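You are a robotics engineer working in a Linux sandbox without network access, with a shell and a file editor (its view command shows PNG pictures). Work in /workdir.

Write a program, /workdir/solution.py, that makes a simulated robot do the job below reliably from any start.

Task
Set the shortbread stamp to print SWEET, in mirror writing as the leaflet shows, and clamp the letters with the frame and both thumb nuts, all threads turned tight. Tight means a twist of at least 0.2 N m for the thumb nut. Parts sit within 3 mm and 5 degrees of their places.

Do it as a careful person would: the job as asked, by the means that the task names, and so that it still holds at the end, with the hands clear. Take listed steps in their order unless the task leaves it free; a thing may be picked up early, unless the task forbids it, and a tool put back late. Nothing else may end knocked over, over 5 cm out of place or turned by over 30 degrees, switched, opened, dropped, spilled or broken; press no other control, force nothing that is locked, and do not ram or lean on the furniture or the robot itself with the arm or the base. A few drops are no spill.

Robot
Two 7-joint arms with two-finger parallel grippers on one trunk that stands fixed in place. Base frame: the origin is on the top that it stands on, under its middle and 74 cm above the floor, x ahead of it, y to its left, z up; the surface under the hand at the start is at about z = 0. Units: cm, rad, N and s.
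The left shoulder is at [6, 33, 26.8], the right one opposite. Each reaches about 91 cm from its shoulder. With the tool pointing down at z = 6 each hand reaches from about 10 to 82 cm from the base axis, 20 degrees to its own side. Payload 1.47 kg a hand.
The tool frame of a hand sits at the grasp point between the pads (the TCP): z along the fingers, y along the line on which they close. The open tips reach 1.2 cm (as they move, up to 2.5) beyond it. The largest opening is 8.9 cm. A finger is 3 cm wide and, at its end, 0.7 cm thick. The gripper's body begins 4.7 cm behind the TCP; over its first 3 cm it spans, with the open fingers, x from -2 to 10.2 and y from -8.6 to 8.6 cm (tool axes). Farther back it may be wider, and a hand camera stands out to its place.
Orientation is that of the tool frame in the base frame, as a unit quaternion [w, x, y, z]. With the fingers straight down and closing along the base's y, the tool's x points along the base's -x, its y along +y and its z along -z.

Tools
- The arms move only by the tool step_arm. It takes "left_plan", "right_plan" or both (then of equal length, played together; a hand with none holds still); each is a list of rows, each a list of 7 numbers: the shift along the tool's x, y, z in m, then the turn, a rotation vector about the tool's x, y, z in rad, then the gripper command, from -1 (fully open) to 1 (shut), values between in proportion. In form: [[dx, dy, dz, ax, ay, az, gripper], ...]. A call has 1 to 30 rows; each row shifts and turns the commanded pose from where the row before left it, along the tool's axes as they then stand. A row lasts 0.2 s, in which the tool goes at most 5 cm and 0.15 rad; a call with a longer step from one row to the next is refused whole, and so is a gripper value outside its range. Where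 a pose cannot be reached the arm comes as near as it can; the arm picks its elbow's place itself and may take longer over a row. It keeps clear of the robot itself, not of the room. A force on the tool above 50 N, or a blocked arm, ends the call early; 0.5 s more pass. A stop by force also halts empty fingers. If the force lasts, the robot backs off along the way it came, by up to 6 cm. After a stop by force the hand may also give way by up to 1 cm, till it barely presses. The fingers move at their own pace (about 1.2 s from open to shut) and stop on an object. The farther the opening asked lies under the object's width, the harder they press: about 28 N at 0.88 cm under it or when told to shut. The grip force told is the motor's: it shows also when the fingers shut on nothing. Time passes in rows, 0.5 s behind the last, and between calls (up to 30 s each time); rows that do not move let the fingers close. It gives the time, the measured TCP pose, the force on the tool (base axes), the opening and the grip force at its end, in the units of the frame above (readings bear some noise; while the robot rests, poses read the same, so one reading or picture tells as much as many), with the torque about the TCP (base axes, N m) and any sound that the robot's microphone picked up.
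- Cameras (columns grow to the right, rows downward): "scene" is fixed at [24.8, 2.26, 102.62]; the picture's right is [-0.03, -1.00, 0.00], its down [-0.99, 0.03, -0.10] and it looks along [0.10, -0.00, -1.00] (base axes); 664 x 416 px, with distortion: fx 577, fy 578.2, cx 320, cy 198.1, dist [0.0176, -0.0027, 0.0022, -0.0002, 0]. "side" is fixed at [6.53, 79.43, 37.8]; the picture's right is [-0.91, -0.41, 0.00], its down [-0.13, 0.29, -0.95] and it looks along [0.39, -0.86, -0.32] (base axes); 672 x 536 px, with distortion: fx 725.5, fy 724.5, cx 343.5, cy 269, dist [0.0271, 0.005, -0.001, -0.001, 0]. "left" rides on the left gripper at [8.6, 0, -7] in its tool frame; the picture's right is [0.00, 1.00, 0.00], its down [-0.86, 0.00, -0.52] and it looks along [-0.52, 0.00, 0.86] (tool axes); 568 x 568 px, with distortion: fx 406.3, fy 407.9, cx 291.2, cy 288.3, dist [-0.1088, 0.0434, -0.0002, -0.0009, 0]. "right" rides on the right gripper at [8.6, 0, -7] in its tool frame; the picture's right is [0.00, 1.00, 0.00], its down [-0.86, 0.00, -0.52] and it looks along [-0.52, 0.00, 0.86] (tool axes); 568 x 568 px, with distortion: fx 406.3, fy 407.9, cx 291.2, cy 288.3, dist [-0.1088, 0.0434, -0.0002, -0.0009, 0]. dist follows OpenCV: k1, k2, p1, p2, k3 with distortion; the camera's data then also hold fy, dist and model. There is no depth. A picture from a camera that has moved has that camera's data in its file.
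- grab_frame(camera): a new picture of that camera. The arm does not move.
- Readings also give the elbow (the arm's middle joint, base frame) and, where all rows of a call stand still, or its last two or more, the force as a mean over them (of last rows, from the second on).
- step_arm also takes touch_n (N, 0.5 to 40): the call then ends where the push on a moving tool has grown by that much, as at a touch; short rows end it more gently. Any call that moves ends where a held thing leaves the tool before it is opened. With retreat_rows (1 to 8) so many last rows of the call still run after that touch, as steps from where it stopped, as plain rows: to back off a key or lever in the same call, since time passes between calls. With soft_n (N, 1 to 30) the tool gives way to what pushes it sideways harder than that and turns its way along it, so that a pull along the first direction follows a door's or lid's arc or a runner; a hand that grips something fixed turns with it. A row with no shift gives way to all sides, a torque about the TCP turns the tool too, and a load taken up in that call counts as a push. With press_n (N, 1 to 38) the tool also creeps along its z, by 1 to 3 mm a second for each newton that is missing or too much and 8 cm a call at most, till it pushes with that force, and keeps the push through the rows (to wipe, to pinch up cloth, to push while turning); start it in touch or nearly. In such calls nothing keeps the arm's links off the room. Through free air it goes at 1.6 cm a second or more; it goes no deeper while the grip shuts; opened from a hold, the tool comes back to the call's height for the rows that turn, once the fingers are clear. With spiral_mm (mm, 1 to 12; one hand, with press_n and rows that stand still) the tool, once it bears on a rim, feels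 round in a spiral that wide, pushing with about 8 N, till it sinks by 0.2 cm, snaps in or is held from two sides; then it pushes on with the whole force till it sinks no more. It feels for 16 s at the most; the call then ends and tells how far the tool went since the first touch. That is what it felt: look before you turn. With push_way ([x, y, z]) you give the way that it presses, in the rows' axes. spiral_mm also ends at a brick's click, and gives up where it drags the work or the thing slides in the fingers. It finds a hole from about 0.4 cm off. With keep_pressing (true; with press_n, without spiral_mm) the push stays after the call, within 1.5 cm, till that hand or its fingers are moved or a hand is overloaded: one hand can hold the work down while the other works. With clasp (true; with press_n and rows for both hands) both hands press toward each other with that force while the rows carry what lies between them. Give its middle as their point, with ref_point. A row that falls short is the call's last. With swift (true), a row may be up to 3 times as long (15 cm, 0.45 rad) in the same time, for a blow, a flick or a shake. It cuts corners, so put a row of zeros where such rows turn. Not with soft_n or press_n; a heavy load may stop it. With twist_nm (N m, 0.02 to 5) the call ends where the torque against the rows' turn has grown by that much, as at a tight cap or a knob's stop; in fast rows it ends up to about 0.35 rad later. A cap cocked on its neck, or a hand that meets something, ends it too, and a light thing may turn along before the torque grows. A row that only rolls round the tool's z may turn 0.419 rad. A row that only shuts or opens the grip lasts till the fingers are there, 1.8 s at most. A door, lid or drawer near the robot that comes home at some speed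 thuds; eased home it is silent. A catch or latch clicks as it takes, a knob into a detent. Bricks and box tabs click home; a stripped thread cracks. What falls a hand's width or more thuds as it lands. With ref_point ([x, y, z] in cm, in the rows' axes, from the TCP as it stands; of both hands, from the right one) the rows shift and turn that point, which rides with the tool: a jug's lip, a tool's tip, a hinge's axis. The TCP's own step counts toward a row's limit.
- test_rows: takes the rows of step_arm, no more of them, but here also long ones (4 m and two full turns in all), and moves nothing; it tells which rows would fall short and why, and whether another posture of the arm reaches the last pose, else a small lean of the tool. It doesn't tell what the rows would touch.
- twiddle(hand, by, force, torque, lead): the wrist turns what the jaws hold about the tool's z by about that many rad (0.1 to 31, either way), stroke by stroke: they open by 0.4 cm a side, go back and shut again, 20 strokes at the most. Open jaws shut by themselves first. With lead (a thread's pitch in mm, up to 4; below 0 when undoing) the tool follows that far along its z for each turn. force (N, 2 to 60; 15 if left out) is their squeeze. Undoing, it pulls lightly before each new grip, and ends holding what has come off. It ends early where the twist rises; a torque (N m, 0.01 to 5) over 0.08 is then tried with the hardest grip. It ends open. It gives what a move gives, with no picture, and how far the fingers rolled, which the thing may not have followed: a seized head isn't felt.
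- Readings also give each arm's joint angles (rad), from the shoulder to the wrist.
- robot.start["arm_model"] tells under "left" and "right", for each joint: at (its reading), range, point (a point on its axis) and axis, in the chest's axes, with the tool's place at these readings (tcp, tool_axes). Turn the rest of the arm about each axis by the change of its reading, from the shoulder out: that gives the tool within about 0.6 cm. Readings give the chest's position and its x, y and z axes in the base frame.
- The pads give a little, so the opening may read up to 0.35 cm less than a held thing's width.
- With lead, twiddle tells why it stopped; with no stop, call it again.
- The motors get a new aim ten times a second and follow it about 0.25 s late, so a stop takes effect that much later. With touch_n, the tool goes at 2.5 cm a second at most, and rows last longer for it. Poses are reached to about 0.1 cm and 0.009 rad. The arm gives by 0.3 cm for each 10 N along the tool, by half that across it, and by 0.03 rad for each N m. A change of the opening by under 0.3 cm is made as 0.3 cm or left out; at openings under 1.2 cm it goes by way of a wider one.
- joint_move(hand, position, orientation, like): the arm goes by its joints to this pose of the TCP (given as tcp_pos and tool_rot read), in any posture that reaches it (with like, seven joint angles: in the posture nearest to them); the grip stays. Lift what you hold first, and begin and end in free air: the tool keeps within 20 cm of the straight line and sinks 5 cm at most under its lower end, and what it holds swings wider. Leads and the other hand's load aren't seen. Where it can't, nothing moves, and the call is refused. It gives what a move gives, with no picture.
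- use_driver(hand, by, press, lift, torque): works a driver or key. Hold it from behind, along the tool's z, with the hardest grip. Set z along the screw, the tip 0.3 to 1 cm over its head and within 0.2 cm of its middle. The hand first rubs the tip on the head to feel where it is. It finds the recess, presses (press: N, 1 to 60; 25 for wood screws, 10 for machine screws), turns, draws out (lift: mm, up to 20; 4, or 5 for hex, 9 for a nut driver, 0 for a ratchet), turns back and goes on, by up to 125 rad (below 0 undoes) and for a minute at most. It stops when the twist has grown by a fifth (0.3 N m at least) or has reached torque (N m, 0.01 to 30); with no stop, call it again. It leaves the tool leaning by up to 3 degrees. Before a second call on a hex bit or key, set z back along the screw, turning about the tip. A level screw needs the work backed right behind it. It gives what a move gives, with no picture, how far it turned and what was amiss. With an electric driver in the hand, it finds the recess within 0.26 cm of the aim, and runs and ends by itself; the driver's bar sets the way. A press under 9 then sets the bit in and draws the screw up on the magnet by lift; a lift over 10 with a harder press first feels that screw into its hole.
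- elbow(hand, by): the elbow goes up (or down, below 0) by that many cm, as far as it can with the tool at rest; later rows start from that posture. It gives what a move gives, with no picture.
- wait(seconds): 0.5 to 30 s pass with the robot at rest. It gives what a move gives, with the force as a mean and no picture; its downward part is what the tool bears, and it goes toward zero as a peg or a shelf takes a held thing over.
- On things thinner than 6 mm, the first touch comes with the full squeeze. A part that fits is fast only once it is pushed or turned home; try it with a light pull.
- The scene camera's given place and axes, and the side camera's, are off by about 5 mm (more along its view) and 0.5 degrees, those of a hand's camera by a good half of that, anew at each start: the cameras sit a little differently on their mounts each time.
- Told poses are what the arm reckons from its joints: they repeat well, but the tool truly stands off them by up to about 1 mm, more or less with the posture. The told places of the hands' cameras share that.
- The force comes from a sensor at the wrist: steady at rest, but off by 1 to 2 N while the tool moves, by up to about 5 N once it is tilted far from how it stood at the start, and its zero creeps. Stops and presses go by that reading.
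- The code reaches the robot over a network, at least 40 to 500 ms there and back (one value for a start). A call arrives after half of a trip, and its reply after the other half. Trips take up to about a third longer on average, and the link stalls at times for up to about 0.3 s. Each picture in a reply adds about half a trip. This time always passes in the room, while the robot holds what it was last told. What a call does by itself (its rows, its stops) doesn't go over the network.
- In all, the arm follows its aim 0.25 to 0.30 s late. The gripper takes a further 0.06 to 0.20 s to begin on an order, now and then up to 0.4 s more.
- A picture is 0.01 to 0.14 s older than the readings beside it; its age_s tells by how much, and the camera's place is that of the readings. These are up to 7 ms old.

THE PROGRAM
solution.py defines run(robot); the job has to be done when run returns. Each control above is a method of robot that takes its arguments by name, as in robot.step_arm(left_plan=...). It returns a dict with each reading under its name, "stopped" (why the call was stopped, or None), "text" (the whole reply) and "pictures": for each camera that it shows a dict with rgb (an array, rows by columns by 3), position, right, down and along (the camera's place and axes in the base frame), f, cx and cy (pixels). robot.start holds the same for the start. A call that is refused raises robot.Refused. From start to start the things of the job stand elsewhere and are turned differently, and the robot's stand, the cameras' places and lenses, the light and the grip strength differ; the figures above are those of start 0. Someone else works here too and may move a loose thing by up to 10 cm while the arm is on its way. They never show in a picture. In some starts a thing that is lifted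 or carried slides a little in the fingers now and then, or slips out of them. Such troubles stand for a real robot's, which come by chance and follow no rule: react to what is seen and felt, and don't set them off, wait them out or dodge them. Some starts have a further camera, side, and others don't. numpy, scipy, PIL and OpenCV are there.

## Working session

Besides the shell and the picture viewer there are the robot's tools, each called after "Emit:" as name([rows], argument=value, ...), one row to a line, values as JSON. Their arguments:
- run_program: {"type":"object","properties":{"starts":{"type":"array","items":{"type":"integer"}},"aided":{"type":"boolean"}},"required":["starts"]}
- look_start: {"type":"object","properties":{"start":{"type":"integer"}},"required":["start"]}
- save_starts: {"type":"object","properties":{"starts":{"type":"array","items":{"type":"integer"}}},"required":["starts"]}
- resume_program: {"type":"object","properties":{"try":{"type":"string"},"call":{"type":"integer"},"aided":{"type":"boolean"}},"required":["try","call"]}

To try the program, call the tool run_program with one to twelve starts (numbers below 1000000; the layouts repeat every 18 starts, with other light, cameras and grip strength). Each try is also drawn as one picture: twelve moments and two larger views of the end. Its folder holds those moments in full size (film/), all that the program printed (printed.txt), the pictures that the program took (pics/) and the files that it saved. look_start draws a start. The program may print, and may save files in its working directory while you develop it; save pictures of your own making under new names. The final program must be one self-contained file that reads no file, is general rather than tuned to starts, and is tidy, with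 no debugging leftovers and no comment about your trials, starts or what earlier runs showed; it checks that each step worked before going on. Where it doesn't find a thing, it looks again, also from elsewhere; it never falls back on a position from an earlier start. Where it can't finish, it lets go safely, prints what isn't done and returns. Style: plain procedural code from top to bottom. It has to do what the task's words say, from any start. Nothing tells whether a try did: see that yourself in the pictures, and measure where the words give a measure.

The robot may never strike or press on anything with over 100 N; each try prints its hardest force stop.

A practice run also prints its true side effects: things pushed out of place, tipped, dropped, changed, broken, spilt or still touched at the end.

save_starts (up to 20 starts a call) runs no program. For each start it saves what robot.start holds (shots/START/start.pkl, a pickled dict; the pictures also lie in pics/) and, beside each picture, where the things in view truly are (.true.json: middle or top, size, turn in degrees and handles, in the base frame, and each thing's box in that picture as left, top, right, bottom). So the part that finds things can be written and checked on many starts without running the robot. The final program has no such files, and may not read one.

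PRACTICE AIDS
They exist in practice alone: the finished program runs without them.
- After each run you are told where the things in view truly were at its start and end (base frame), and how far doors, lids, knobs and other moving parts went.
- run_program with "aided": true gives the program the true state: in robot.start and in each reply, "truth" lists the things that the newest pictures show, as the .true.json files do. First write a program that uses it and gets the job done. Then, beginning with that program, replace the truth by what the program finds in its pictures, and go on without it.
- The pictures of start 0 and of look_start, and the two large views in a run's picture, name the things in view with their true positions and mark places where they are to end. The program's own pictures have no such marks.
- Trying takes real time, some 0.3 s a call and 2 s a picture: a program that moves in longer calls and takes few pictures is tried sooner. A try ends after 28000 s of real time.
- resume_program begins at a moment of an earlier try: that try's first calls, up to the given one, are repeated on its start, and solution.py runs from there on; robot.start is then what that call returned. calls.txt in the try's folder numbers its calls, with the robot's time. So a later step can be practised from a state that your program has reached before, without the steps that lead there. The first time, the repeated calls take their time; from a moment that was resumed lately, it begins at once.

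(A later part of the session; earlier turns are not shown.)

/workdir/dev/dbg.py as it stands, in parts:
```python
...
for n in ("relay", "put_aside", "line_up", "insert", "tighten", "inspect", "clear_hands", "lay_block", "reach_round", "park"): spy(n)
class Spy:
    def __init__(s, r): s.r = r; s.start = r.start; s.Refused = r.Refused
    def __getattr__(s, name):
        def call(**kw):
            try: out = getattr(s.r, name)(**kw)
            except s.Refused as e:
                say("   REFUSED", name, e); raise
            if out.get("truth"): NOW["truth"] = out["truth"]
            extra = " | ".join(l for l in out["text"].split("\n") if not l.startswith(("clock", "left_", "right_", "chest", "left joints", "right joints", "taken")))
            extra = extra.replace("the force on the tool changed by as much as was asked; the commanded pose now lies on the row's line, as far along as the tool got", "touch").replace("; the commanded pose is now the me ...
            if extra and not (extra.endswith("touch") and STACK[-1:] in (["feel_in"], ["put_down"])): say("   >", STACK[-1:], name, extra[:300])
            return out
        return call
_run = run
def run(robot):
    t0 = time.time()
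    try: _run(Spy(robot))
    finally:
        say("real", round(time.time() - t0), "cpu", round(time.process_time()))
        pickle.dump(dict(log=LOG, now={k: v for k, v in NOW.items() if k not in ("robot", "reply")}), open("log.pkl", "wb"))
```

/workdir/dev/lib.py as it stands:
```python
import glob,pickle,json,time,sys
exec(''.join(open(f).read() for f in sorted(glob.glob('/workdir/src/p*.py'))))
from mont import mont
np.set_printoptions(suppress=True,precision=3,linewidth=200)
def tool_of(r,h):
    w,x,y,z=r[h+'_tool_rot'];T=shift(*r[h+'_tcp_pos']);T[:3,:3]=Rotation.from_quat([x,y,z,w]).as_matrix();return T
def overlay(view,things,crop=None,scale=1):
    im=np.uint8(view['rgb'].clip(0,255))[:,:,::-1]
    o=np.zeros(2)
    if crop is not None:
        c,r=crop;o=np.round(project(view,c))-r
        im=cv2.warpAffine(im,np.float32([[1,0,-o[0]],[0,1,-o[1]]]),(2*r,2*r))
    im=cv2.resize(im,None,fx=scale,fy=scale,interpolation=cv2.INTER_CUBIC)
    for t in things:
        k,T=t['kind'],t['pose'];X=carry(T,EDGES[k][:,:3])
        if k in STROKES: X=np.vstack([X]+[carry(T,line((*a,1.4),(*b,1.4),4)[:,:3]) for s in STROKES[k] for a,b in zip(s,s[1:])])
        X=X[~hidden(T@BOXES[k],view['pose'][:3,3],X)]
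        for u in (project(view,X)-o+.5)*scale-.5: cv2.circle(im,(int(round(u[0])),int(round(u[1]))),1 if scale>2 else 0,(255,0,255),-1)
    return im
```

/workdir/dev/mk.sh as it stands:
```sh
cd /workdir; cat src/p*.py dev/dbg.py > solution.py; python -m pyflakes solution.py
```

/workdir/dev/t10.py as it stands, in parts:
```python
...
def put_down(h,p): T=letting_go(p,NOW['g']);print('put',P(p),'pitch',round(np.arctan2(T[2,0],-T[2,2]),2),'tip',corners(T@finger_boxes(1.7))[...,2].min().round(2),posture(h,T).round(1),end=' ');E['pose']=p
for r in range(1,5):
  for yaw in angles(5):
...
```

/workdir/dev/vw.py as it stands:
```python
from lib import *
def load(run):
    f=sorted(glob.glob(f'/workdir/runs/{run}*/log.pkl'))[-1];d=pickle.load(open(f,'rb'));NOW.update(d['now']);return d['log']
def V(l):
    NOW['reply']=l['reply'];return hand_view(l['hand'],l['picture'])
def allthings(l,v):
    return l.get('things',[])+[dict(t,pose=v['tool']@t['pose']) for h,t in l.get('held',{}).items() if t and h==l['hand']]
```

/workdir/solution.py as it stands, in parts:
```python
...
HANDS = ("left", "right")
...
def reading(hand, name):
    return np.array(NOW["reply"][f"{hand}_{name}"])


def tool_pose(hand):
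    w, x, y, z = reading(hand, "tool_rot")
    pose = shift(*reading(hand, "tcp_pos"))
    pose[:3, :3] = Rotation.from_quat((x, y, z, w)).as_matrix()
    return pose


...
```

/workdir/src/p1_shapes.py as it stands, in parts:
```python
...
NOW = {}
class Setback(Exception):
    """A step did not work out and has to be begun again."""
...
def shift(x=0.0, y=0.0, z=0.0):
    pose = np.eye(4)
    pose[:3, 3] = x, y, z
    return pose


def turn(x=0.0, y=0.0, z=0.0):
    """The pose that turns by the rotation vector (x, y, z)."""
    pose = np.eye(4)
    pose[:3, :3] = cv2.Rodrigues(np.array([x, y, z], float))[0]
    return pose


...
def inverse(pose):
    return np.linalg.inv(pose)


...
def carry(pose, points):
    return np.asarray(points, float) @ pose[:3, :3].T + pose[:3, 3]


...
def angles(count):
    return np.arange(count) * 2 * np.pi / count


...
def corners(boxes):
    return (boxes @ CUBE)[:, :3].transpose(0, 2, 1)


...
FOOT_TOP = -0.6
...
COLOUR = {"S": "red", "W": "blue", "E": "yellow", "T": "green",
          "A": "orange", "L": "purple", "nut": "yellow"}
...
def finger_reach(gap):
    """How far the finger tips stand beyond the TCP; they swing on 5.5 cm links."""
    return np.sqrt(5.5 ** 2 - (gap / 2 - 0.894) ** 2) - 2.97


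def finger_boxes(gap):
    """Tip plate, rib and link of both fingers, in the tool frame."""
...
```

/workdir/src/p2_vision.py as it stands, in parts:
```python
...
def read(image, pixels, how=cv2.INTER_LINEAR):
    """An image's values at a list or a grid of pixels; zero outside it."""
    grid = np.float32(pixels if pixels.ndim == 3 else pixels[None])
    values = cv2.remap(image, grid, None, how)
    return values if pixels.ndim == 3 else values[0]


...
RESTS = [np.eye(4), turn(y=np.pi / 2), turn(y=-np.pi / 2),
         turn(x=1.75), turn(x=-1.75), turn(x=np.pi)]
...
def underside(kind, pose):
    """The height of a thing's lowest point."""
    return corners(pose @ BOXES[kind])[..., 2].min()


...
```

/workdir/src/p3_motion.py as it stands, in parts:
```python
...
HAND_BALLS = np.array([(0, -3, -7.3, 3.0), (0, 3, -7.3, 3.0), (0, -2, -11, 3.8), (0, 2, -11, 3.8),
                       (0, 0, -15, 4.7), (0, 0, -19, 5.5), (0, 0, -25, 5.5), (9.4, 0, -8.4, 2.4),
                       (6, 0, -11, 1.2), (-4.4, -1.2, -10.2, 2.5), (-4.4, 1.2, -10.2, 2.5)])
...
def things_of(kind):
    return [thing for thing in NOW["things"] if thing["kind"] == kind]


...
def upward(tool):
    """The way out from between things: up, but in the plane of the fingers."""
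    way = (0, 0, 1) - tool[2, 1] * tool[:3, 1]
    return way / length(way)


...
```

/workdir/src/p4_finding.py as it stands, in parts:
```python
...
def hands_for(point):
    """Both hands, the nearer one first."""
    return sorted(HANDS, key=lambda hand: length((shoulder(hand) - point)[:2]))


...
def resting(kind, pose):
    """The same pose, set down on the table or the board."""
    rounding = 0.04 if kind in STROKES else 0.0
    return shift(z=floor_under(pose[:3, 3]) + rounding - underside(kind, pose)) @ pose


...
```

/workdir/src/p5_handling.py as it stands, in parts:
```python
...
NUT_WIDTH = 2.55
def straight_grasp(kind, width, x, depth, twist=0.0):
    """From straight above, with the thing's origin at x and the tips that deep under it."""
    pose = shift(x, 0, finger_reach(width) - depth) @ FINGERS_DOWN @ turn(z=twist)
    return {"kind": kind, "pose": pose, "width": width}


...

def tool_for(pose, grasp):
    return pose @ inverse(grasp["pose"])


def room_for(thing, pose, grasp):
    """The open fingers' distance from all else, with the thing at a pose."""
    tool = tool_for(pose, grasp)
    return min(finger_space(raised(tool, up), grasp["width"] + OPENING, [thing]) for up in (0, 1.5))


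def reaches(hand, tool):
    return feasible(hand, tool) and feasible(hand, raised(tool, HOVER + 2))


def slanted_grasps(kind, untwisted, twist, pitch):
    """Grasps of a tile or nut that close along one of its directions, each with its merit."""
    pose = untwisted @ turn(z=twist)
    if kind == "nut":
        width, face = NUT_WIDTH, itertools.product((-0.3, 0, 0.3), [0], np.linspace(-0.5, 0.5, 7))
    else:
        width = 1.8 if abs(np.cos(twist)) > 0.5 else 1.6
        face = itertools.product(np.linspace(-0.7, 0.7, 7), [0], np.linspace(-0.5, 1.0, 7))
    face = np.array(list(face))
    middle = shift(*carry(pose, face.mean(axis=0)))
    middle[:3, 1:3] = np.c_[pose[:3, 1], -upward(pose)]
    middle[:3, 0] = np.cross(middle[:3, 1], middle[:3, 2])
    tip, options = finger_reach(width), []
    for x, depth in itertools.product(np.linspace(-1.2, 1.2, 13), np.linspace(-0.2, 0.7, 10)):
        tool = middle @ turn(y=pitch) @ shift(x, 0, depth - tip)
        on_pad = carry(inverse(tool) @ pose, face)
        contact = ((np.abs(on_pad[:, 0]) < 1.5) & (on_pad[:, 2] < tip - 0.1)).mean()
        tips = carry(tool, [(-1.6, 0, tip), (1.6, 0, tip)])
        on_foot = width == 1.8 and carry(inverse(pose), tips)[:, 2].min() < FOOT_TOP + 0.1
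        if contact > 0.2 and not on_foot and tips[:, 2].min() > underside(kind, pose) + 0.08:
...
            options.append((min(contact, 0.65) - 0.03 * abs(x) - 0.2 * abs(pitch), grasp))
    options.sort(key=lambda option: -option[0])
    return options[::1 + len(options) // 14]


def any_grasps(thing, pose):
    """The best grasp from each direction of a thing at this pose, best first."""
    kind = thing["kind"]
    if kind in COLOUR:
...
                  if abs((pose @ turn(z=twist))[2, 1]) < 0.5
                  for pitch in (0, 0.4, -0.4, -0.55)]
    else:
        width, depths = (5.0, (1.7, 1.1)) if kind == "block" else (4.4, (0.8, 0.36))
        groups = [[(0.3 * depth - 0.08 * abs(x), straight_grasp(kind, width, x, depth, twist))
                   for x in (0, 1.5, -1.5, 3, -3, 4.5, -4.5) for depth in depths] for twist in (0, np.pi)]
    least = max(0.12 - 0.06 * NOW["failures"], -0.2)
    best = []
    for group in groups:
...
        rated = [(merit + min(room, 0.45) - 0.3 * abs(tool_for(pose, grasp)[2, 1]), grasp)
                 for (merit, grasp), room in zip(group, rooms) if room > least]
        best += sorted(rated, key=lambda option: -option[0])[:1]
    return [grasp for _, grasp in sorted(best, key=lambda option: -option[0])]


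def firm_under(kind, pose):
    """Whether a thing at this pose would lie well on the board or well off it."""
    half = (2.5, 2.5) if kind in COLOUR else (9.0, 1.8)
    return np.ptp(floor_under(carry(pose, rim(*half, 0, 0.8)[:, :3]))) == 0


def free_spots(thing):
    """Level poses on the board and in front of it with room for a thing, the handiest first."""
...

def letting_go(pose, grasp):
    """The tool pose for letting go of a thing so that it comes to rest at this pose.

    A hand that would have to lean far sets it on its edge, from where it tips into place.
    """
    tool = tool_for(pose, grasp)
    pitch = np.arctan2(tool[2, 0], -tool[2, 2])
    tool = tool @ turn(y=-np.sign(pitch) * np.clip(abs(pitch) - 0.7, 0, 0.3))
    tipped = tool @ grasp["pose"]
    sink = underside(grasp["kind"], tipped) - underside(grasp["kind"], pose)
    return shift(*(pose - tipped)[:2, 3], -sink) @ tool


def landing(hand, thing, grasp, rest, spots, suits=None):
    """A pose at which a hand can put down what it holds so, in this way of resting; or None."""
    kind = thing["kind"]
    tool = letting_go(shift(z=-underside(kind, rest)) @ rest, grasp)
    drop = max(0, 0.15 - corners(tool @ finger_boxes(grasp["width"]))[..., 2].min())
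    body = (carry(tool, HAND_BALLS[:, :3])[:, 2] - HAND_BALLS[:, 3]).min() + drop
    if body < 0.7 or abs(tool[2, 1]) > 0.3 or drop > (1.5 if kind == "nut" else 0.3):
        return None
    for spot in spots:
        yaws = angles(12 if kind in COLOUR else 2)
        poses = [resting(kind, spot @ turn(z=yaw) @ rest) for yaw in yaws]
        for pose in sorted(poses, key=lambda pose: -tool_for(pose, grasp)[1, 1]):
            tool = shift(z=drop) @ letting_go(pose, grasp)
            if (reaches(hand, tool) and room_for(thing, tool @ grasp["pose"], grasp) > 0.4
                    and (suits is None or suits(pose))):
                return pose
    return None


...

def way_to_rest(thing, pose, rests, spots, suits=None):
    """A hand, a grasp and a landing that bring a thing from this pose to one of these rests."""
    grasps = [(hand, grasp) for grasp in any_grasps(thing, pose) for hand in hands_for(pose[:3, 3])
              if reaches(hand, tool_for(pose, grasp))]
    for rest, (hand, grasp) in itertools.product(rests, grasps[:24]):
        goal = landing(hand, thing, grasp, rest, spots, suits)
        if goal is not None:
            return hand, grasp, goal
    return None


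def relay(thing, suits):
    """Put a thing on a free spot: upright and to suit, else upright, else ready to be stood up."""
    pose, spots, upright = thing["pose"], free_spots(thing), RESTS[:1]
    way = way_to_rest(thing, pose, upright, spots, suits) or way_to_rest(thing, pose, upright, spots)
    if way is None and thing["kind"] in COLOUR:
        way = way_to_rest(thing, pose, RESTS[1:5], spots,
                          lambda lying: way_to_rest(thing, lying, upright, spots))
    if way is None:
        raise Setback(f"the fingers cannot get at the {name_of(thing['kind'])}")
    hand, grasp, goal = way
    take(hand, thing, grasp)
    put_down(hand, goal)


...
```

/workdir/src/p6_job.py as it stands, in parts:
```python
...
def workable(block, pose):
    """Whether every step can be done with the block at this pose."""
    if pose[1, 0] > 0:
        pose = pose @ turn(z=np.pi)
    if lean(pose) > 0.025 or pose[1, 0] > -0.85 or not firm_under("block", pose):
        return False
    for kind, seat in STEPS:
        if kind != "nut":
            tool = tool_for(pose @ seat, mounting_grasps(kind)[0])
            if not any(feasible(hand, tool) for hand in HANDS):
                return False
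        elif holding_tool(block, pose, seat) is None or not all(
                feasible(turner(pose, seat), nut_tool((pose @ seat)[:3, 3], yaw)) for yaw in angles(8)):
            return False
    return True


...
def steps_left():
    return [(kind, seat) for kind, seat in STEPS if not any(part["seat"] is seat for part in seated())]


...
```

```bash
cd /workdir/dev; cat > t11.py <<'E'
from vw import *
L=load('013');l=L[31];NOW['reply']=l['reply'];NOW['things']=l['things'];NOW['failures']=0
E=min(things_of('E'),key=lambda t:t['pose'][2,2])
for r in (1,3):
    E['pose']=resting('E',shift(42,28)@turn(z=0 if r==1 else 1.57)@RESTS[r]);t0=time.time();G=any_grasps(E,E['pose']);print(r,time.time()-t0)
    for grasp in G:
        T=tool_for(E['pose'],grasp);kind='E';rest=RESTS[0]
        tool = letting_go(shift(z=-underside(kind, rest)) @ rest, grasp)
        drop = max(0, 0.15 - corners(tool @ finger_boxes(grasp["width"]))[..., 2].min())
        body = (carry(tool, HAND_BALLS[:, :3])[:, 2] - HAND_BALLS[:, 3]).min() + drop
        print(grasp['width'],grasp['pose'][:3,3],np.round([np.arctan2(T[2,0],-T[2,2]),np.arctan2(tool[2,0],-tool[2,2]),drop,body],2),reaches('left',T))
E
python t11.py
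```

```text
1 0.6269378662109375
1.8 [1.25 0.   1.93] [ 0.   -1.27  0.   -5.61] True
1.8 [-1.25  0.    1.93] [ 0.    1.27  0.   -0.4 ] True
1.8 [1.03  0.    2.033] [ -0.4   -1.67   0.   -10.25] False
1.8 [-1.03  -0.     2.033] [ 0.4   1.67  0.   -5.65] False
1.8 [1.013 0.    2.099] [ -0.55  -1.82   1.09 -10.51] False
3 1.1259303092956543
1.6 [-0.246  0.     2.085] [-0.    1.45  0.   -3.5 ] True
1.6 [0.246 0.    2.085] [ 0.   -1.45  0.   -8.58] True
1.6 [-0.609  0.     2.092] [ 0.4   1.85  1.59 -9.15] False
1.6 [0.609 0.    2.092] [ -0.4   -1.85   1.59 -10.51] False
1.6 [0.356 0.    2.184] [-0.4   1.05  0.38  1.55] True
1.6 [-0.356  0.     2.184] [ 0.4  -1.05  0.38 -3.58] True
1.6 [0.786 0.    2.063] [ -0.55  -2.     2.5  -11.9 ] False
1.6 [0.567 0.    2.22 ] [-0.55  0.9   0.4   3.37] False
```

```bash
cd /workdir && python - <<'E'
p='src/p5_handling.py';s=open(p).read()
a=s.index('def letting_go(');b=s.index('def landing(')
letting=s[a:b];s=s[:a]+s[b:]
a=s.index('def slanted_grasps(');b=s.index('def firm_under(')
s=s[:a]+letting+'''def drop_of(grasp, rest):
    """How far a thing held so has to fall into a way of resting; infinite if it must not."""
    kind = grasp["kind"]
    tool = letting_go(shift(z=-underside(kind, rest)) @ rest, grasp)
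    drop = max(0, 0.15 - corners(tool @ finger_boxes(grasp["width"]))[..., 2].min(),
               0.9 - (carry(tool, HAND_BALLS[:, :3])[:, 2] - HAND_BALLS[:, 3]).min())
    return drop if abs(tool[2, 1]) < 0.3 and drop < (1.5 if kind == "nut" else 0.5) else np.inf


def slanted_grasps(kind, untwisted, twist, pitch):
    """Grasps of a tile or nut that close along one of its directions, each with its merit."""
    pose = untwisted @ turn(z=twist)
    if kind == "nut":
        width, face = NUT_WIDTH, itertools.product((-0.3, 0, 0.3), [0], np.linspace(-0.5, 0.5, 7))
    else:
        width = 1.8 if abs(np.cos(twist)) > 0.5 else 1.6
        face = itertools.product(np.linspace(-0.7, 0.7, 7), [0], np.linspace(-0.5, 1.0, 7))
    face = np.array(list(face))
    middle = shift(*carry(pose, face.mean(axis=0)))
    middle[:3, 1:3] = np.c_[pose[:3, 1], -upward(pose)]
    middle[:3, 0] = np.cross(middle[:3, 1], middle[:3, 2])
    tip, floor, options = finger_reach(width), underside(kind, pose), []
    for x, depth in itertools.product(np.linspace(-1.2, 1.2, 13), np.linspace(-0.2, 0.7, 10)):
        tool = middle @ turn(y=pitch) @ shift(x, 0, depth - tip)
        on_pad = carry(inverse(tool) @ pose, face)
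        contact = ((np.abs(on_pad[:, 0]) < 1.5) & (on_pad[:, 2] < tip - 0.1)).mean()
        tips = carry(tool, [(-1.6, 0, tip), (1.6, 0, tip)])
        on_foot = width == 1.8 and carry(inverse(pose), tips)[:, 2].min() < FOOT_TOP + 0.1
        if contact > 0.2 and not on_foot and tips[:, 2].min() > floor + 0.08:
            grasp = {"kind": kind, "pose": inverse(tool) @ untwisted, "width": width}
            options.append((min(contact, 0.65) - 0.03 * abs(x) - 0.2 * abs(pitch), grasp))
    return options


def any_grasps(thing, pose, rest):
    """From each direction, the best grasp that brings a thing from a pose to a way of resting."""
    kind = thing["kind"]
    if kind in COLOUR:
        groups = [slanted_grasps(kind, pose, twist, pitch) for twist in angles(12 if kind == "nut" else 4)
                  if abs((pose @ turn(z=twist))[2, 1]) < 0.5 for pitch in (0, 0.4, -0.2, -0.38, -0.55)]
    else:
        width, depths = (5.0, (1.7, 1.1)) if kind == "block" else (4.4, (0.8, 0.36))
        groups = [[(0.3 * depth - 0.08 * abs(x), straight_grasp(kind, width, x, depth, twist))
                   for x in (0, 1.5, -1.5, 3, -3, 4.5, -4.5) for depth in depths] for twist in (0, np.pi)]
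    least = max(0.12 - 0.06 * NOW["failures"], -0.2)
    best = []
    for group in groups:
        group = best_first((merit - 0.4 * drop_of(grasp, rest), grasp) for merit, grasp in group)
        group = group[::1 + len(group) // 15]
        rooms = [room_for(thing, pose, grasp) for _, grasp in group]
        best += best_first((merit + min(room, 0.45) - 0.3 * abs(tool_for(pose, grasp)[2, 1]), grasp)
                           for (merit, grasp), room in zip(group, rooms) if room > least)[:1]
    return [grasp for _, grasp in best_first(best)]


'''+s[b:]
a=s.index('    kind = thing["kind"]\n    tool = letting_go(shift');b=s.index('    for spot in spots:\n        yaws')
s=s[:a]+'    kind, drop = thing["kind"], drop_of(grasp, rest)\n    if drop == np.inf:\n        return None\n'+s[b:]
a=s.index('def way_to_rest(');b=s.index('    if way is None:\n        raise Setback(f"the fingers cannot')
s=s[:a]+'''def way_to_rest(thing, pose, rest, spots, suits=None):
    """A hand, a grasp and a landing that bring a thing from a pose to a way of resting; or None."""
    grasps = [(hand, grasp) for grasp in any_grasps(thing, pose, rest) for hand in hands_for(pose[:3, 3])
              if reaches(hand, tool_for(pose, grasp))]
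    for hand, grasp in grasps[:24]:
        goal = landing(hand, thing, grasp, rest, spots, suits)
        if goal is not None:
            return hand, grasp, goal
    return None


def relay(thing, suits):
    """Put a thing on a free spot: upright and to suit, else upright, else ready to be stood up."""
    pose, spots, upright = thing["pose"], free_spots(thing), RESTS[0]
    way = way_to_rest(thing, pose, upright, spots, suits) or way_to_rest(thing, pose, upright, spots)
    for rest in RESTS[1:5] if thing["kind"] in COLOUR else ():
        way = way or way_to_rest(thing, pose, rest, spots[:4],
                                 lambda lying: way_to_rest(thing, lying, upright, spots))
'''+s[b:]
s=s.replace('''def tool_for(pose, grasp):''','''def best_first(options):
    """Pairs of merit and choice, sorted, less those that are ruled out."""
    return sorted((option for option in options if option[0] > -np.inf), key=lambda option: -option[0])


def tool_for(pose, grasp):''')
open(p,'w').write(s)
E
cd dev; sed -i 's/range(1,5)/range(1,6)/' t10.py; timeout 500 python -u t10.py
```

```text
[[ 0.987  0.028 -0.155 38.032]
 [ 0.158 -0.176  0.972 27.034]
 [ 0.    -0.984 -0.178  1.874]
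 [ 0.     0.     0.     1.   ]]
1 0.0Traceback (most recent call last):
  File "/workdir/dev/t10.py", line 13, in <module>
    try: relay(E,lambda p:direct_way(E,p,seat) is not None)
         ~~~~~^^^^^^^^^^^^^^^^^^^^^^^^^^^^^^^^^^^^^^^^^^^^^
  File "<string>", line 1524, in relay
  File "<string>", line 1443, in take
  File "<string>", line 1412, in hover_over
  File "<string>", line 796, in grip
  File "<string>", line 786, in glide
  File "<string>", line 772, in play
KeyError: 'robot'
```

```bash
cd /workdir/dev; sed -i 's/^for r in range(1,6):/import lib;lib.take=take;lib.put_down=put_down\nfor r in range(1,6):/' t10.py; timeout 500 python -u t10.py
```

```text
[[ 0.987  0.028 -0.155 38.032]
 [ 0.158 -0.176  0.972 27.034]
 [ 0.    -0.984 -0.178  1.874]
 [ 0.     0.     0.     1.   ]]
1 0.0  take left 1.8 [-1.25  0.    2.48] pitch -0.2 put [33.7 12.1  1.4 90.6  0. ] pitch 1.07 tip 1.23 [ 1.   0.7  0.   1.9 -0.5  1.6  2.8] 0.6
1 1.3  take left 1.8 [-1.25 -0.    2.48] pitch -0.2 put [33.7 12.1  1.4 90.6  0. ] pitch 1.07 tip 1.23 [ 1.   0.7  0.   1.9 -0.5  1.6  2.8] 0.7
1 2.5  take right 1.8 [-1.25  0.    2.48] pitch -0.2 put [33.7 12.1  1.4 90.6  0. ] pitch 1.07 tip 1.23 [ 0.8  0.4  0.   2.4  2.1  0.8 -2.8] 0.6
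1 3.8  take left 1.8 [-1.25  0.    2.48] pitch -0.2 put [33.7 12.1  1.4 90.6  0. ] pitch 1.07 tip 1.23 [ 1.   0.7  0.   1.9 -0.5  1.6  2.8] 0.6
1 5.0  take left 1.8 [-1.25  0.    2.48] pitch -0.2 put [33.7 12.1  1.4 90.6  0. ] pitch 1.07 tip 1.23 [ 1.   0.7  0.   1.9 -0.5  1.6  2.8] 0.6
2 0.0  take right 1.8 [-1.25  0.    2.48] pitch -0.2 put [ 33.7  12.1   1.4 -89.4   0. ] pitch 1.07 tip 1.23 [ 0.8  0.4  0.   2.4  2.1  0.8 -2.8] 0.6
2 1.3  take left 1.8 [-1.25  0.    2.48] pitch -0.2 put [ 33.7  12.1   1.4 -89.4   0. ] pitch 1.07 tip 1.23 [ 1.   0.7  0.   1.9 -0.5  1.6  2.8] 0.6
2 2.5  take left 1.8 [-1.25  0.    2.48] pitch -0.2 put [ 33.7  12.1   1.4 -89.4   0. ] pitch 1.07 tip 1.23 [ 1.   0.7  0.   1.9 -0.5  1.6  2.8] 0.6
2 3.8  take left 1.8 [-1.25 -0.    2.48] pitch -0.2 put [ 33.7  12.1   1.4 -89.4   0. ] pitch 1.07 tip 1.23 [ 1.   0.7  0.   1.9 -0.5  1.6  2.8] 0.6
2 5.0  take left 1.8 [-1.25  0.    2.48] pitch -0.2 put [ 33.7  12.1   1.4 -89.4   0. ] pitch 1.07 tip 1.23 [ 1.   0.7  0.   1.9 -0.5  1.6  2.8] 0.6
3 0.0  take left 1.6 [-0.04  0.    2.28] pitch -0.38 put [ 33.7  12.1   1.4 150.6   0. ] pitch 1.07 tip 0.2 [ 1.2  0.5  0.   2.2 -0.8  1.3  2.8] 0.8
3 1.3  take left 1.6 [-0.04  0.    2.28] pitch -0.38 put [ 33.7  12.1   1.4 150.6   0. ] pitch 1.07 tip 0.2 [ 1.2  0.5  0.   2.2 -0.8  1.3  2.8] 0.8
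3 2.5  take left 1.6 [-0.04 -0.    2.28] pitch -0.38 put [ 33.7  12.1   1.4 150.6   0. ] pitch 1.07 tip 0.2 [ 1.2  0.5  0.   2.2 -0.8  1.3  2.8] 0.8
3 3.8  take left 1.6 [-0.04  0.    2.28] pitch -0.38 put [ 33.7  12.1   1.4 150.6   0. ] pitch 1.07 tip 0.2 [ 1.2  0.5  0.   2.2 -0.8  1.3  2.8] 0.9
3 5.0  take right 1.6 [-0.04  0.    2.28] pitch -0.38 put [ 40.5  26.2   2.2 120.6   0. ] pitch 1.07 tip 1.0 [ 1.2  0.7  0.   1.8 -2.1  0.7  2.6] 1.3
4 0.0  take left 1.6 [-0.04  0.    2.28] pitch -0.38 put [ 33.7  12.1   1.4 -29.4   0. ] pitch 1.07 tip 0.2 [ 1.2  0.5  0.   2.2 -0.8  1.3  2.8] 1.0
4 1.3  take right 1.6 [-0.04  0.    2.28] pitch -0.38 put [ 40.5  26.2   2.2 -59.4   0. ] pitch 1.07 tip 1.0 [ 1.2  0.7  0.   1.8 -2.1  0.7  2.6] 1.3
4 2.5  take left 1.6 [-0.04  0.    2.28] pitch -0.38 put [ 33.7  12.1   1.4 -29.4   0. ] pitch 1.07 tip 0.2 [ 1.2  0.5  0.   2.2 -0.8  1.3  2.8] 1.1
4 3.8  take left 1.6 [-0.04  0.    2.28] pitch -0.38 put [ 33.7  12.1   1.4 -29.4   0. ] pitch 1.07 tip 0.2 [ 1.2  0.5  0.   2.2 -0.8  1.3  2.8] 0.8
4 5.0  take left 1.6 [-0.04 -0.    2.28] pitch -0.38 put [ 33.7  12.1   1.4 -29.4   0. ] pitch 1.07 tip 0.2 [ 1.2  0.5  0.   2.2 -0.8  1.3  2.8] 0.9
5 0.0  take right 1.8 [-0.85  0.    1.78] pitch -0.2 put [  33.7   12.1    0.8 -127.8   90. ] pitch 1.07 tip 0.07 [ 1.2  0.4  0.   2.4 -2.3  0.8  2.9] 2.2
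  take left 1.8 [-1.25 -0.    2.48] pitch -0.2 put [33.7 12.1  1.4 90.6  0. ] pitch 1.07 tip 1.23 [ 1.   0.7  0.   1.9 -0.5  1.6  2.8] 0.6
5 1.3  take left 1.8 [-0.85  0.    1.78] pitch -0.2 put [  33.7   12.1    0.8 -127.8   90. ] pitch 1.07 tip 0.07 [ 1.2  0.5  0.   2.2 -0.8  1.3  2.8] 2.1
  take left 1.8 [-1.25 -0.    2.48] pitch -0.2 put [33.7 12.1  1.4 90.6  0. ] pitch 1.07 tip 1.23 [ 1.   0.7  0.   1.9 -0.5  1.6  2.8] 0.6
5 2.5  take left 1.8 [-0.85  0.    1.78] pitch -0.2 put [  33.7   12.1    0.8 -127.8   90. ] pitch 1.07 tip 0.07 [ 1.2  0.5  0.   2.2 -0.8  1.3  2.8] 2.1
  take left 1.8 [-1.25 -0.    2.48] pitch -0.2 put [33.7 12.1  1.4 90.6  0. ] pitch 1.07 tip 1.23 [ 1.   0.7  0.   1.9 -0.5  1.6  2.8] 0.6
5 3.8  take left 1.8 [-0.85  0.    1.78] pitch -0.2 put [  33.7   12.1    0.8 -127.8   90. ] pitch 1.07 tip 0.07 [ 1.2  0.5  0.   2.2 -0.8  1.3  2.8] 2.2
  take left 1.8 [-1.25 -0.    2.48] pitch -0.2 put [33.7 12.1  1.4 90.6  0. ] pitch 1.07 tip 1.23 [ 1.   0.7  0.   1.9 -0.5  1.6  2.8] 0.8
5 5.0  take left 1.8 [-0.85 -0.    1.78] pitch -0.2 put [  33.7   12.1    0.8 -127.8   90. ] pitch 1.07 tip 0.07 [ 1.2  0.5  0.   2.2 -0.8  1.3  2.8] 2.5
  take left 1.8 [-1.25 -0.    2.48] pitch -0.2 put [33.7 12.1  1.4 90.6  0. ] pitch 1.07 tip 1.23 [ 1.   0.7  0.   1.9 -0.5  1.6  2.8] 0.6
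```

```bash
cd /workdir && python - <<'E'
p='dev/dbg.py';s=open(p).read()
s=s.replace('''        def call(**kw):
''','''        def call(**kw):
            if NOW["failures"] >= 3 or NOW["reply"].get("clock", 0) > T_MAX + s.start.get("clock", 0): raise Enough()
''')
s=s.replace('class Spy:','T_MAX = 1500\nclass Enough(Exception): pass\nclass Spy:')
s=s.replace('''    try: _run(Spy(robot))
''','''    try: _run(Spy(robot))
    except Enough: print("dev: enough")
''')
s=s.replace('_run = run','''_begin = begin
def begin(robot):
    if not robot.start["clock"]: return _begin(robot)
    NOW.update(pickle.load(open("/workdir/dev/resume.pkl", "rb")), robot=robot, reply=robot.start, failures=0)
    NOW["aim"] = {h: tool_pose(h) for h in HANDS}
    NOW["gap"] = {h: NOW["held"][h]["width"] - 1 if NOW["held"][h] else float(reading(h, "finger_gap")) for h in HANDS}
    if RESUME: exec(RESUME, globals())
RESUME = ""
_run = run''')
open(p,'w').write(s)
E
cat > dev/rs.py <<'E'
import sys,glob,pickle
f=sorted(glob.glob(f'/workdir/runs/{sys.argv[1]}*/log.pkl'))[-1];d=pickle.load(open(f,'rb'));i=int(sys.argv[2]);l=d['log'][i]
n=dict(d['now'],things=l['things'],held=l['held']);n['look wide']=False;n['setbacks']=0
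pickle.dump(n,open('/workdir/dev/resume.pkl','wb'))
print(f,[x for x in open(f.replace('log.pkl','calls.txt')) if 'grab_frame' in x][i],l['tag'])
E
sed -i 's/if not any(part\["seat"\] is seat for part in seated())\]/\n            if not any(np.array_equal(part["seat"], seat) for part in seated())]/' src/p6_job.py; sed -i 's/for kind, seat in STEPS $/for kind, seat in STEPS/' src/p6_job.py; grep -n -A3 "def steps_left" src/p6_job.py
echo 'cd /workdir; cat src/p*.py dev/dbg.py > solution.py; python -m py_compile solution.py' > dev/mk.sh; sh dev/mk.sh
```

```text
244:def steps_left():
245-    return [(kind, seat) for kind, seat in STEPS
246-            if not any(np.array_equal(part["seat"], seat) for part in seated())]
247-
```

Emit:
run_program(starts=[6,2,16,0,1,3], aided=true)

```text
start 6: the program ran to its end; ended at 1506 s after 551 calls; force stops 0; side effects: stamp block is still touched; picture: runs/014_start6/film.png
truly, at the start (base frame, cm): stamp block middle [42.8, 10.2, 2.8], turned -89.0 degrees; red letter tile middle [35.9, 22.9, 1.4], turned 176.0 degrees; blue letter tile middle [31.0, 16.3, 1.4], turned 109.0 degrees; yellow letter tile middle [35.9, 33.8, 1.4], turned -56.0 degrees; yellow letter tile middle [48.6, 52.5, 1.4], turned 129.0 degrees; green letter tile middle [30.3, 23.9, 1.4], turned 40.0 degrees; letter frame middle [50.3, -11.2, 2.3], turned -89.0 degrees; thumb nut middle [49.6, 10.3, 1.4], turned 94.0 degrees; thumb nut middle [38.2, -15.2, 1.4], turned -131.0 degrees; stamp leaflet middle [63.4, 10.5, 13.3], turned -89.0 degrees; teal work board middle [45.8, 10.3, 1.0], turned -89.0 degrees; orange letter tile middle [40.9, 39.2, 2.2], turned -89.0 degrees; purple letter tile middle [49.5, 33.8,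 2.2], turned 1.0 degrees
truly, at the end (base frame, cm): stamp block middle [42.4, 10.4, 2.8], turned -93.0 degrees; red letter tile middle [42.2, 6.6, 3.8], turned -93.0 degrees; blue letter tile middle [42.4, 8.5, 3.8], turned -93.0 degrees; yellow letter tile middle [42.4, 10.4, 3.8], turned -93.0 degrees; yellow letter tile middle [42.5, 12.4, 3.8], turned -93.0 degrees; green letter tile middle [42.7, 14.3, 3.8], turned -93.0 degrees; letter frame middle [42.4, 10.5, 3.4], turned -93.0 degrees; thumb nut middle [42.0, 2.6, 4.2], turned 70.0 degrees; thumb nut middle [42.8, 18.2, 4.2], turned -122.0 degrees; teal work board middle [45.8, 10.3, 1.0], turned -89.0 degrees; purple letter tile middle [49.5, 33.8, 2.2], turned 1.0 degrees; stamp leaflet middle [63.4, 10.5, 13.3], turned -89.0 degrees; orange letter tile middle [40.9, 39.2, 2.2], turned -89.0 degrees
Looking again: the W tile slipped out of the fingers.
Looking again: the W tile slipped out of the fingers.
Looking again: the E tile slipped out of the fingers.
dev: enough

start 2: the program ran to its end; ended at 1003 s after 480 calls; force stops 0; side effects: none; picture: runs/014_start2/film.png
truly, at the start (base frame, cm): stamp block middle [42.3, 10.0, 2.8], turned -90.0 degrees; red letter tile middle [31.3, 11.3, 1.4], turned 121.0 degrees; blue letter tile middle [35.8, 29.3, 1.4], turned -16.0 degrees; yellow letter tile middle [44.4, 35.5, 2.2], turned 6.0 degrees; yellow letter tile middle [51.0, 37.8, 2.2], turned -110.0 degrees; green letter tile middle [46.0, 48.2, 1.4], turned -89.0 degrees; letter frame middle [49.5, -11.5, 2.3], turned -90.0 degrees; thumb nut middle [41.8, -4.5, 1.4], turned -115.0 degrees; thumb nut middle [38.4, -24.2, 1.0], turned 22.0 degrees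; orange letter tile middle [40.8, 39.0, 2.2], turned -90.0 degrees; purple letter tile middle [49.3, 33.5, 2.2], turned 0.0 degrees; stamp leaflet middle [62.9, 10.0, 13.3], turned -90.0 degrees; teal work board middle [45.3, 10.0, 1.0], turned -90.0 degrees
truly, at the end (base frame, cm): stamp block middle [42.5, 11.1, 2.8], turned -91.0 degrees; red letter tile middle [18.2, 9.7, 0.8], turned 122.0 degrees; blue letter tile middle [42.5, 9.1, 3.8], turned -91.0 degrees; yellow letter tile middle [42.6, 11.0, 3.8], turned -91.0 degrees; yellow letter tile middle [45.3, 37.2, 2.2], turned -110.0 degrees; green letter tile middle [46.0, 48.2, 1.4], turned -89.0 degrees; letter frame middle [49.5, -11.5, 2.3], turned -90.0 degrees; thumb nut middle [41.8, -4.5, 1.4], turned -115.0 degrees; thumb nut middle [38.4, -24.2, 1.0], turned 22.0 degrees; teal work board middle [45.3, 10.0, 1.0], turned -90.0 degrees; stamp leaflet middle [62.9, 10.0, 13.3], turned -90.0 degrees; purple letter tile middle [49.3, 33.5, 2.2], turned 0.0 degrees; orange letter tile middle [40.8, 39.0, 2.2], turned -90.0 degrees
Looking again: the E tile has moved.
Looking again: the S tile has left the block.
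Looking again: the S tile slipped out of the fingers.
dev: enough

start 16: the program ran to its end; ended at 1501 s after 590 calls; force stops 0; side effects: stamp block is still touched; stamp nut0 is still touched; picture: runs/014_start16/film.png
truly, at the start (base frame, cm): stamp block middle [42.3, 10.0, 2.8], turned -90.0 degrees; red letter tile middle [31.6, 16.8, 1.4], turned -51.0 degrees; blue letter tile middle [47.7, 14.1, 2.2], turned 169.0 degrees; yellow letter tile middle [35.8, 34.1, 1.4], turned -68.0 degrees; yellow letter tile middle [37.9, 44.4, 1.4], turned -172.0 degrees; green letter tile middle [32.1, 21.6, 1.4], turned -7.0 degrees; letter frame middle [49.5, -11.5, 2.3], turned -90.0 degrees; thumb nut middle [47.6, 0.7, 1.4], turned -97.0 degrees; thumb nut middle [43.3, -11.7, 1.4], turned -88.0 degrees; purple letter tile middle [49.3, 33.5, 2.2], turned 0.0 degrees; orange letter tile middle [40.8, 39.0, 2.2], turned -90.0 degrees; stamp leaflet middle [62.9, 10.0, 13.3], turned -90.0 degrees; teal work board middle [45.3, 10.0, 1.0], turned -90.0 degrees
truly, at the end (base frame, cm): stamp block middle [42.3, 10.0, 2.8], turned -91.0 degrees; red letter tile middle [42.2, 6.1, 3.8], turned 89.0 degrees; blue letter tile middle [42.3, 8.1, 3.8], turned -91.0 degrees; yellow letter tile middle [42.3, 10.0, 3.8], turned -91.0 degrees; yellow letter tile middle [42.3, 11.9, 3.8], turned -91.0 degrees; green letter tile middle [42.3, 13.9, 3.8], turned -90.0 degrees; letter frame middle [42.2, 10.0, 3.5], turned -91.0 degrees; thumb nut middle [42.2, 2.2, 4.2], turned -103.0 degrees; thumb nut middle [43.3, -11.7, 1.4], turned -88.0 degrees; teal work board middle [45.3, 10.0, 1.0], turned -90.0 degrees; purple letter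 tile middle [49.3, 33.5, 2.2], turned 0.0 degrees; orange letter tile middle [40.8, 39.0, 2.2], turned -90.0 degrees; stamp leaflet middle [62.9, 10.0, 13.3], turned -90.0 degrees
Looking again: the E tile does not go into its seat.
Looking again: the E tile has moved.
dev: enough

start 0: the program ran to its end; ended at 1304 s after 511 calls; force stops 0; side effects: none; picture: runs/014_start0/film.png
truly, at the start (base frame, cm): stamp block middle [47.1, -1.6, 2.8], turned -97.0 degrees; red letter tile middle [32.5, 11.2, 1.4], turned -153.0 degrees; blue letter tile middle [45.6, 14.6, 2.2], turned -26.0 degrees; yellow letter tile middle [42.7, 34.6, 1.4], turned 113.0 degrees; yellow letter tile middle [38.6, 22.3, 2.2], turned -153.0 degrees; green letter tile middle [35.1, 11.6, 0.8], turned -12.0 degrees; letter frame middle [50.0, -22.4, 2.3], turned -90.0 degrees; thumb nut middle [42.0, -22.8, 1.4], turned 29.0 degrees; thumb nut middle [35.9, -30.9, 0.6], turned -123.0 degrees; purple letter tile middle [49.7, 22.6, 2.2], turned 0.0 degrees; orange letter tile middle [41.2, 28.1, 2.2], turned -90.0 degrees; stamp leaflet middle [63.4, -0.9, 13.3], turned -90.0 degrees; teal work board middle [45.7, -0.9, 1.0], turned -90.0 degrees
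truly, at the end (base frame, cm): stamp block middle [40.1, 18.6, 2.8], turned 97.0 degrees; red letter tile middle [39.7, 22.5, 3.8], turned 97.0 degrees; blue letter tile middle [39.9, 20.6, 3.8], turned 97.0 degrees; yellow letter tile middle [40.3, 16.7, 3.8], turned 96.0 degrees; yellow letter tile middle [40.1, 18.6, 3.8], turned 97.0 degrees; green letter tile middle [40.5, 14.8, 3.8], turned 97.0 degrees; letter frame middle [40.1, 18.6, 3.5], turned 97.0 degrees; thumb nut middle [39.2, 26.4, 4.2], turned -119.0 degrees; thumb nut middle [41.0, 10.9, 4.8], turned 42.0 degrees; purple letter tile middle [49.7, 22.6, 2.2], turned 0.0 degrees; teal work board middle [45.7, -0.9, 1.0], turned -90.0 degrees; orange letter tile middle [42.9, 28.1, 2.2], turned -65.0 degrees; stamp leaflet middle [63.5, -1.0, 13.3], turned -90.0 degrees
Looking again: the S tile slipped out of the fingers.
Looking again: the S tile has moved.
Looking again: the nut has moved.
Looking again: something is in the way on the free spot.
Looking again: the nut slipped out of the fingers.
dev: enough

start 1: the program ran to its end; ended at 1504 s after 464 calls; force stops 0; side effects: stamp block is still touched; picture: runs/014_start1/film.png
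truly, at the start (base frame, cm): stamp block middle [39.7, 13.3, 2.8], turned 74.0 degrees; red letter tile middle [50.4, 51.3, 2.2], turned 115.0 degrees; blue letter tile middle [32.9, 38.0, 1.4], turned -158.0 degrees; yellow letter tile middle [31.1, 22.5, 1.4], turned 31.0 degrees; yellow letter tile middle [39.4, 45.5, 2.2], turned 120.0 degrees; green letter tile middle [40.9, 60.7, 1.4], turned -83.0 degrees; letter frame middle [49.5, -1.5, 2.3], turned -90.0 degrees; thumb nut middle [48.6, 16.1, 1.4], turned 20.0 degrees; thumb nut middle [42.1, -0.5, 1.4], turned 143.0 degrees; purple letter tile middle [49.3, 43.5, 2.2], turned 0.0 degrees; orange letter tile middle [40.8, 49.0, 2.2], turned -90.0 degrees; stamp leaflet middle [62.9, 20.0, 13.3], turned -90.0 degrees; teal work board middle [45.3, 20.0, 1.0], turned -90.0 degrees
truly, at the end (base frame, cm): stamp block middle [40.3, 16.8, 2.8], turned 91.0 degrees; red letter tile middle [40.4, 12.9, 3.8], turned -89.0 degrees; blue letter tile middle [40.4, 14.8, 3.8], turned -89.0 degrees; yellow letter tile middle [40.4, 16.8, 3.8], turned -89.0 degrees; yellow letter tile middle [40.3, 18.8, 3.8], turned -89.0 degrees; green letter tile middle [40.3, 20.8, 3.8], turned -89.0 degrees; letter frame middle [40.3, 16.9, 3.4], turned -89.0 degrees; thumb nut middle [40.2, 24.6, 4.2], turned 19.0 degrees; thumb nut middle [40.5, 9.0, 4.2], turned 146.0 degrees; teal work board middle [45.3, 20.0, 1.0], turned -90.0 degrees; purple letter tile middle [49.3, 43.5, 2.2], turned 0.0 degrees; stamp leaflet middle [62.9, 20.0, 13.3], turned -90.0 degrees; orange letter tile middle [40.8, 49.0, 2.2], turned -90.0 degrees
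Looking again: the S tile has moved.
Looking again: the fingers cannot get at the nut.
dev: enough

start 3: the program ran to its end; ended at 1520 s after 643 calls; force stops 0; side effects: stamp block is still touched; picture: runs/014_start3/film.png
truly, at the start (base frame, cm): stamp block middle [36.7, 7.4, 2.7], turned -41.0 degrees; red letter tile middle [41.8, 18.3, 2.2], turned 11.0 degrees; blue letter tile middle [39.0, 47.9, 1.4], turned -118.0 degrees; yellow letter tile middle [48.9, 56.3, 1.4], turned 13.0 degrees; yellow letter tile middle [32.0, 39.3, 1.4], turned -72.0 degrees; green letter tile middle [32.9, 33.6, 1.4], turned -40.0 degrees; letter frame middle [49.6, -8.5, 2.3], turned -91.0 degrees; thumb nut middle [49.0, 12.7, 1.4], turned -135.0 degrees; thumb nut middle [36.1, -15.6, 1.0], turned -172.0 degrees; orange letter tile middle [41.5, 42.1, 2.2], turned -91.0 degrees; purple letter tile middle [49.9, 36.5, 2.2], turned -1.0 degrees; stamp leaflet middle [63.2, 12.8, 13.3], turned -91.0 degrees; teal work board middle [45.6, 13.0, 1.0], turned -91.0 degrees
truly, at the end (base frame, cm): stamp block middle [39.3, 3.1, 2.8], turned 88.0 degrees; red letter tile middle [39.2, -0.8, 3.8], turned 88.0 degrees; blue letter tile middle [39.3, 1.1, 3.8], turned -92.0 degrees; yellow letter tile middle [39.4, 5.0, 3.8], turned -92.0 degrees; yellow letter tile middle [39.4, 3.0, 3.8], turned -92.0 degrees; green letter tile middle [39.5, 6.9, 3.8], turned -92.0 degrees; letter frame middle [39.3, 3.1, 3.5], turned -92.0 degrees; thumb nut middle [49.1, 12.7, 1.4], turned -135.0 degrees; thumb nut middle [39.1, -4.7, 4.2], turned -17.0 degrees; teal work board middle [45.6, 13.1, 1.0], turned -91.0 degrees; stamp leaflet middle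 [63.6, 13.1, 13.3], turned -92.0 degrees; purple letter tile middle [50.0, 36.5, 2.2], turned -1.0 degrees; orange letter tile middle [41.5, 42.1, 2.2], turned -91.0 degrees
Looking again: no S tile is to be seen.
Looking again: the nut slipped out of the fingers.
Looking again: the nut slipped out of the fingers.
dev: enough
```

```bash
cd /workdir; tail -qn1 runs/014*/trace.txt
```

```text
1303.9 real 1894 cpu 179
1504.1 real 3045 cpu 145
1500.4 real 2320 cpu 145
1002.7 real 1178 cpu 137
1519.8 real 3130 cpu 142
1505.9 real 2595 cpu 158
```

```bash
cd /workdir && cat > dev/tr.sh <<'E'
# tr.sh run from to
awk -v a=${2:-0} -v b=${3:-99999} '$1>=a && $1<=b' /workdir/runs/$1/trace.txt | sed 's/  */ /g; s/\[ /[/g; s/ \]/]/g; s/-0\. /0 /g; s/ 0\. / 0 /g' | cut -c1-${W:-170}
E
sh dev/tr.sh 014_start6 500 | grep -v "track.*True" | head -80
```

```text
506.6 find #48 E [35.9 33.8 1.4 -56.5 0.] 0.11 True 
516.4 sight #49 [-0.04 0.01 0 0. 0 0.98]
524.5 take left E gap 1.79 27.3 [-0.8 0 2.38] q7 2.11
529.1 check_hold #50 [0.01 0 -0.05 -0.03 -0.38 0.09]
535.9 feel_in True [-0.01 0.05 -0.02 -0.21 0.02 -0.21]
557.6 find #52 E [42.8 10.3 3.9 -88. 2.4] 0.14 False [0 0.03 0.09]
568.1 find #54 E [48.6 52.5 1.4 128.9 0.] 0.12 True 
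582.1 sight #55 [0.04 0 0 0. 0 -1.13]
589.3 take left E gap 1.79 23.9 [-0.8 0 2.38] q7 -1.325
590.5 > ['line_up'] joint_move stopped (left hand): the held thing left the tool
592.4 SETBACK insert/line_up the E tile slipped out of the fingers
624.9 survey #60 block [42.7 10.2 3.2 -89.3 2.2] 0.00; frame [50.1 -11.2 2.5 -89.1 2.3] 0.00; E [46.5 49.9 0.8 -48.9 90.] 0.02; T [30.1 23.8 1.4 40.5 0.] 0.05; L [49.5 33
647.8 inspect_plate #62 block [42.78 10.23 3.14 -89.27 0.15]
661.1 find #64 E [46.4 50. 0.8 130.8 90.] 0.03 True 
672.9 sight #65 [0. -0.03 0.07 0.89 0 -0.]
680.2 take left E gap 1.79 23.1 [-1.25 0 2.48] q7 1.482
688.0 check_hold #66 [-0.01 0 0.02 0.04 -0.02 -0.03]
696.8 put_down left [44.52 26.21 2.2 120.68 0.]
713.1 find #68 E [44.8 25.8 2.2 121.3 0.] 0.10 True 
723.1 sight #69 [0.07 0 0. 0 0 -0.34]
730.7 take left E gap 1.79 24.9 [-0.8 0 2.38] q7 -0.827
738.2 check_hold #70 [-0.01 0 -0.06 -0.03 -0.26 0.09]
743.7 > ['feel_in'] step_arm the left tool went since the first touch: [-0.23, 0.16, -0.01]
761.3 feel_in True [0.12 -0.16 0.04 -0.14 -0.26 2.89]
776.1 find #72 E [42.5 12.4 3.8 -92.6 1.6] 0.12 False [-0.21 0.14 0.04]
786.3 find #74 T [30.2 23.9 1.4 40.1 0.] 0.14 True 
795.6 sight #75 [0 0.01 0 0 0 0.51]
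803.2 take left T gap 1.79 26.5 [-0.8 0 2.38] q7 -2.04
811.7 check_hold #76 [-0.03 0 0.06 0.01 -0.77 -0.02]
818.4 feel_in True [0.06 0 -0.06 -0.08 -0.36 0.09]
832.9 find #78 T [42.5 14.3 3.9 -91.7 1.7] 0.13 False [-0.07 0.03 0.16]
859.5 inspect_plate #80 frame [50.19 -11.21 2.49 -89.19 0.05]
859.5 find #80 frame [50.2 -11.2 2.5 -89.2 0.1] 0.00 None 
866.6 sight #81 [-0.05 0.08 -0.03 0 0. -0.01]
873.7 take right frame gap 4.42 25.4 [0. 0 1.72] q7 -1.14
877.8 check_hold #82 [0.04 -0.03 -0.11 0.21 -0.31 0.11]
888.5 feel_in True [0.06 -0.04 -0.03 -0.2 0.01 0.12]
900.9 inspect_plate #84 frame [42.47 10.47 3.65 -91.92 0.5]
900.9 find #84 frame [42.5 10.5 3.7 -91.9 0.5] 0.00 None [0.01 -0.01 -0.04]
907.5 find #86 nut [49.6 10.3 1.4 13. 0.] 0.06 True 
922.4 sight #87 [-0.01 -0.06 0 0 0 0.]
929.5 take right nut gap 2.53 25.0 [0. 0 2.22] q7 -2.569
933.7 check_hold #88 [0.01 -0.03 0.02 -1.03 -0.01 -0.]
938.9 feel_in True [-0.06 -0.01 -0.03 -0.01 -0.11 -0.04]
960.5 find #90 nut [42.3 2.5 4.8 85.3 4.3] 0.06 False [0.1 -0.02 0.57]
985.2 sight #91 [0.02 0.01 0 0 0. -0.]
989.5 > ['tighten'] twiddle fingers rolled: 14.992 | strokes: 6
1042.1 > ['tighten'] twiddle fingers rolled: 14.992 | strokes: 6
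1095.3 > ['tighten'] twiddle fingers rolled: 8.186 | strokes: 8
1165.5 > ['tighten'] twiddle fingers rolled: 1.833 | strokes: 4 | stopped: the twist at the wrist rose to the torque asked for
1204.3 twist_borne 0.28 [42.05 2.77 6.75]
1228.4 find #93 nut [42.1 2.5 4.3 -2.7 4.7] 0.09 False [-0.15 -0.01 0.02]
1256.3 find #95 nut [38.2 -15.2 1.4 7.8 0.] 0.04 True 
1271.0 sight #96 [-0.05 0.04 0 0 0 -0.]
1278.9 take left nut gap 2.43 27.5 [0. 0 2.22] q7 -2.512
1283.6 check_hold #97 [0. -0.02 0.03 -0.91 0.03 -0.]
1289.2 feel_in True [0. 0.01 -0.01 0.3 0.21 0.03]
1289.2 > ['insert'] step_arm left hand out of reach, approached as far as the arm can: row 2 (row 2: joint 7 at its end (1 is at the shoulder); short by 0.0 cm and 0.035 
1300.8 find #99 nut [42.8 18.2 4.9 -44.5 3.4] 0.05 False [0.07 -0.01 0.62]
1324.3 sight #100 [-0.08 -0.11 0 0 0. 0.]
1328.6 > ['tighten'] twiddle fingers rolled: 14.992 | strokes: 6
1389.7 > ['tighten'] twiddle fingers rolled: 14.992 | strokes: 6
1450.5 > ['tighten'] twiddle fingers rolled: 7.924 | strokes: 5 | stopped: the twist at the wrist rose to the torque asked for
1505.9 real 2595 cpu 158
```

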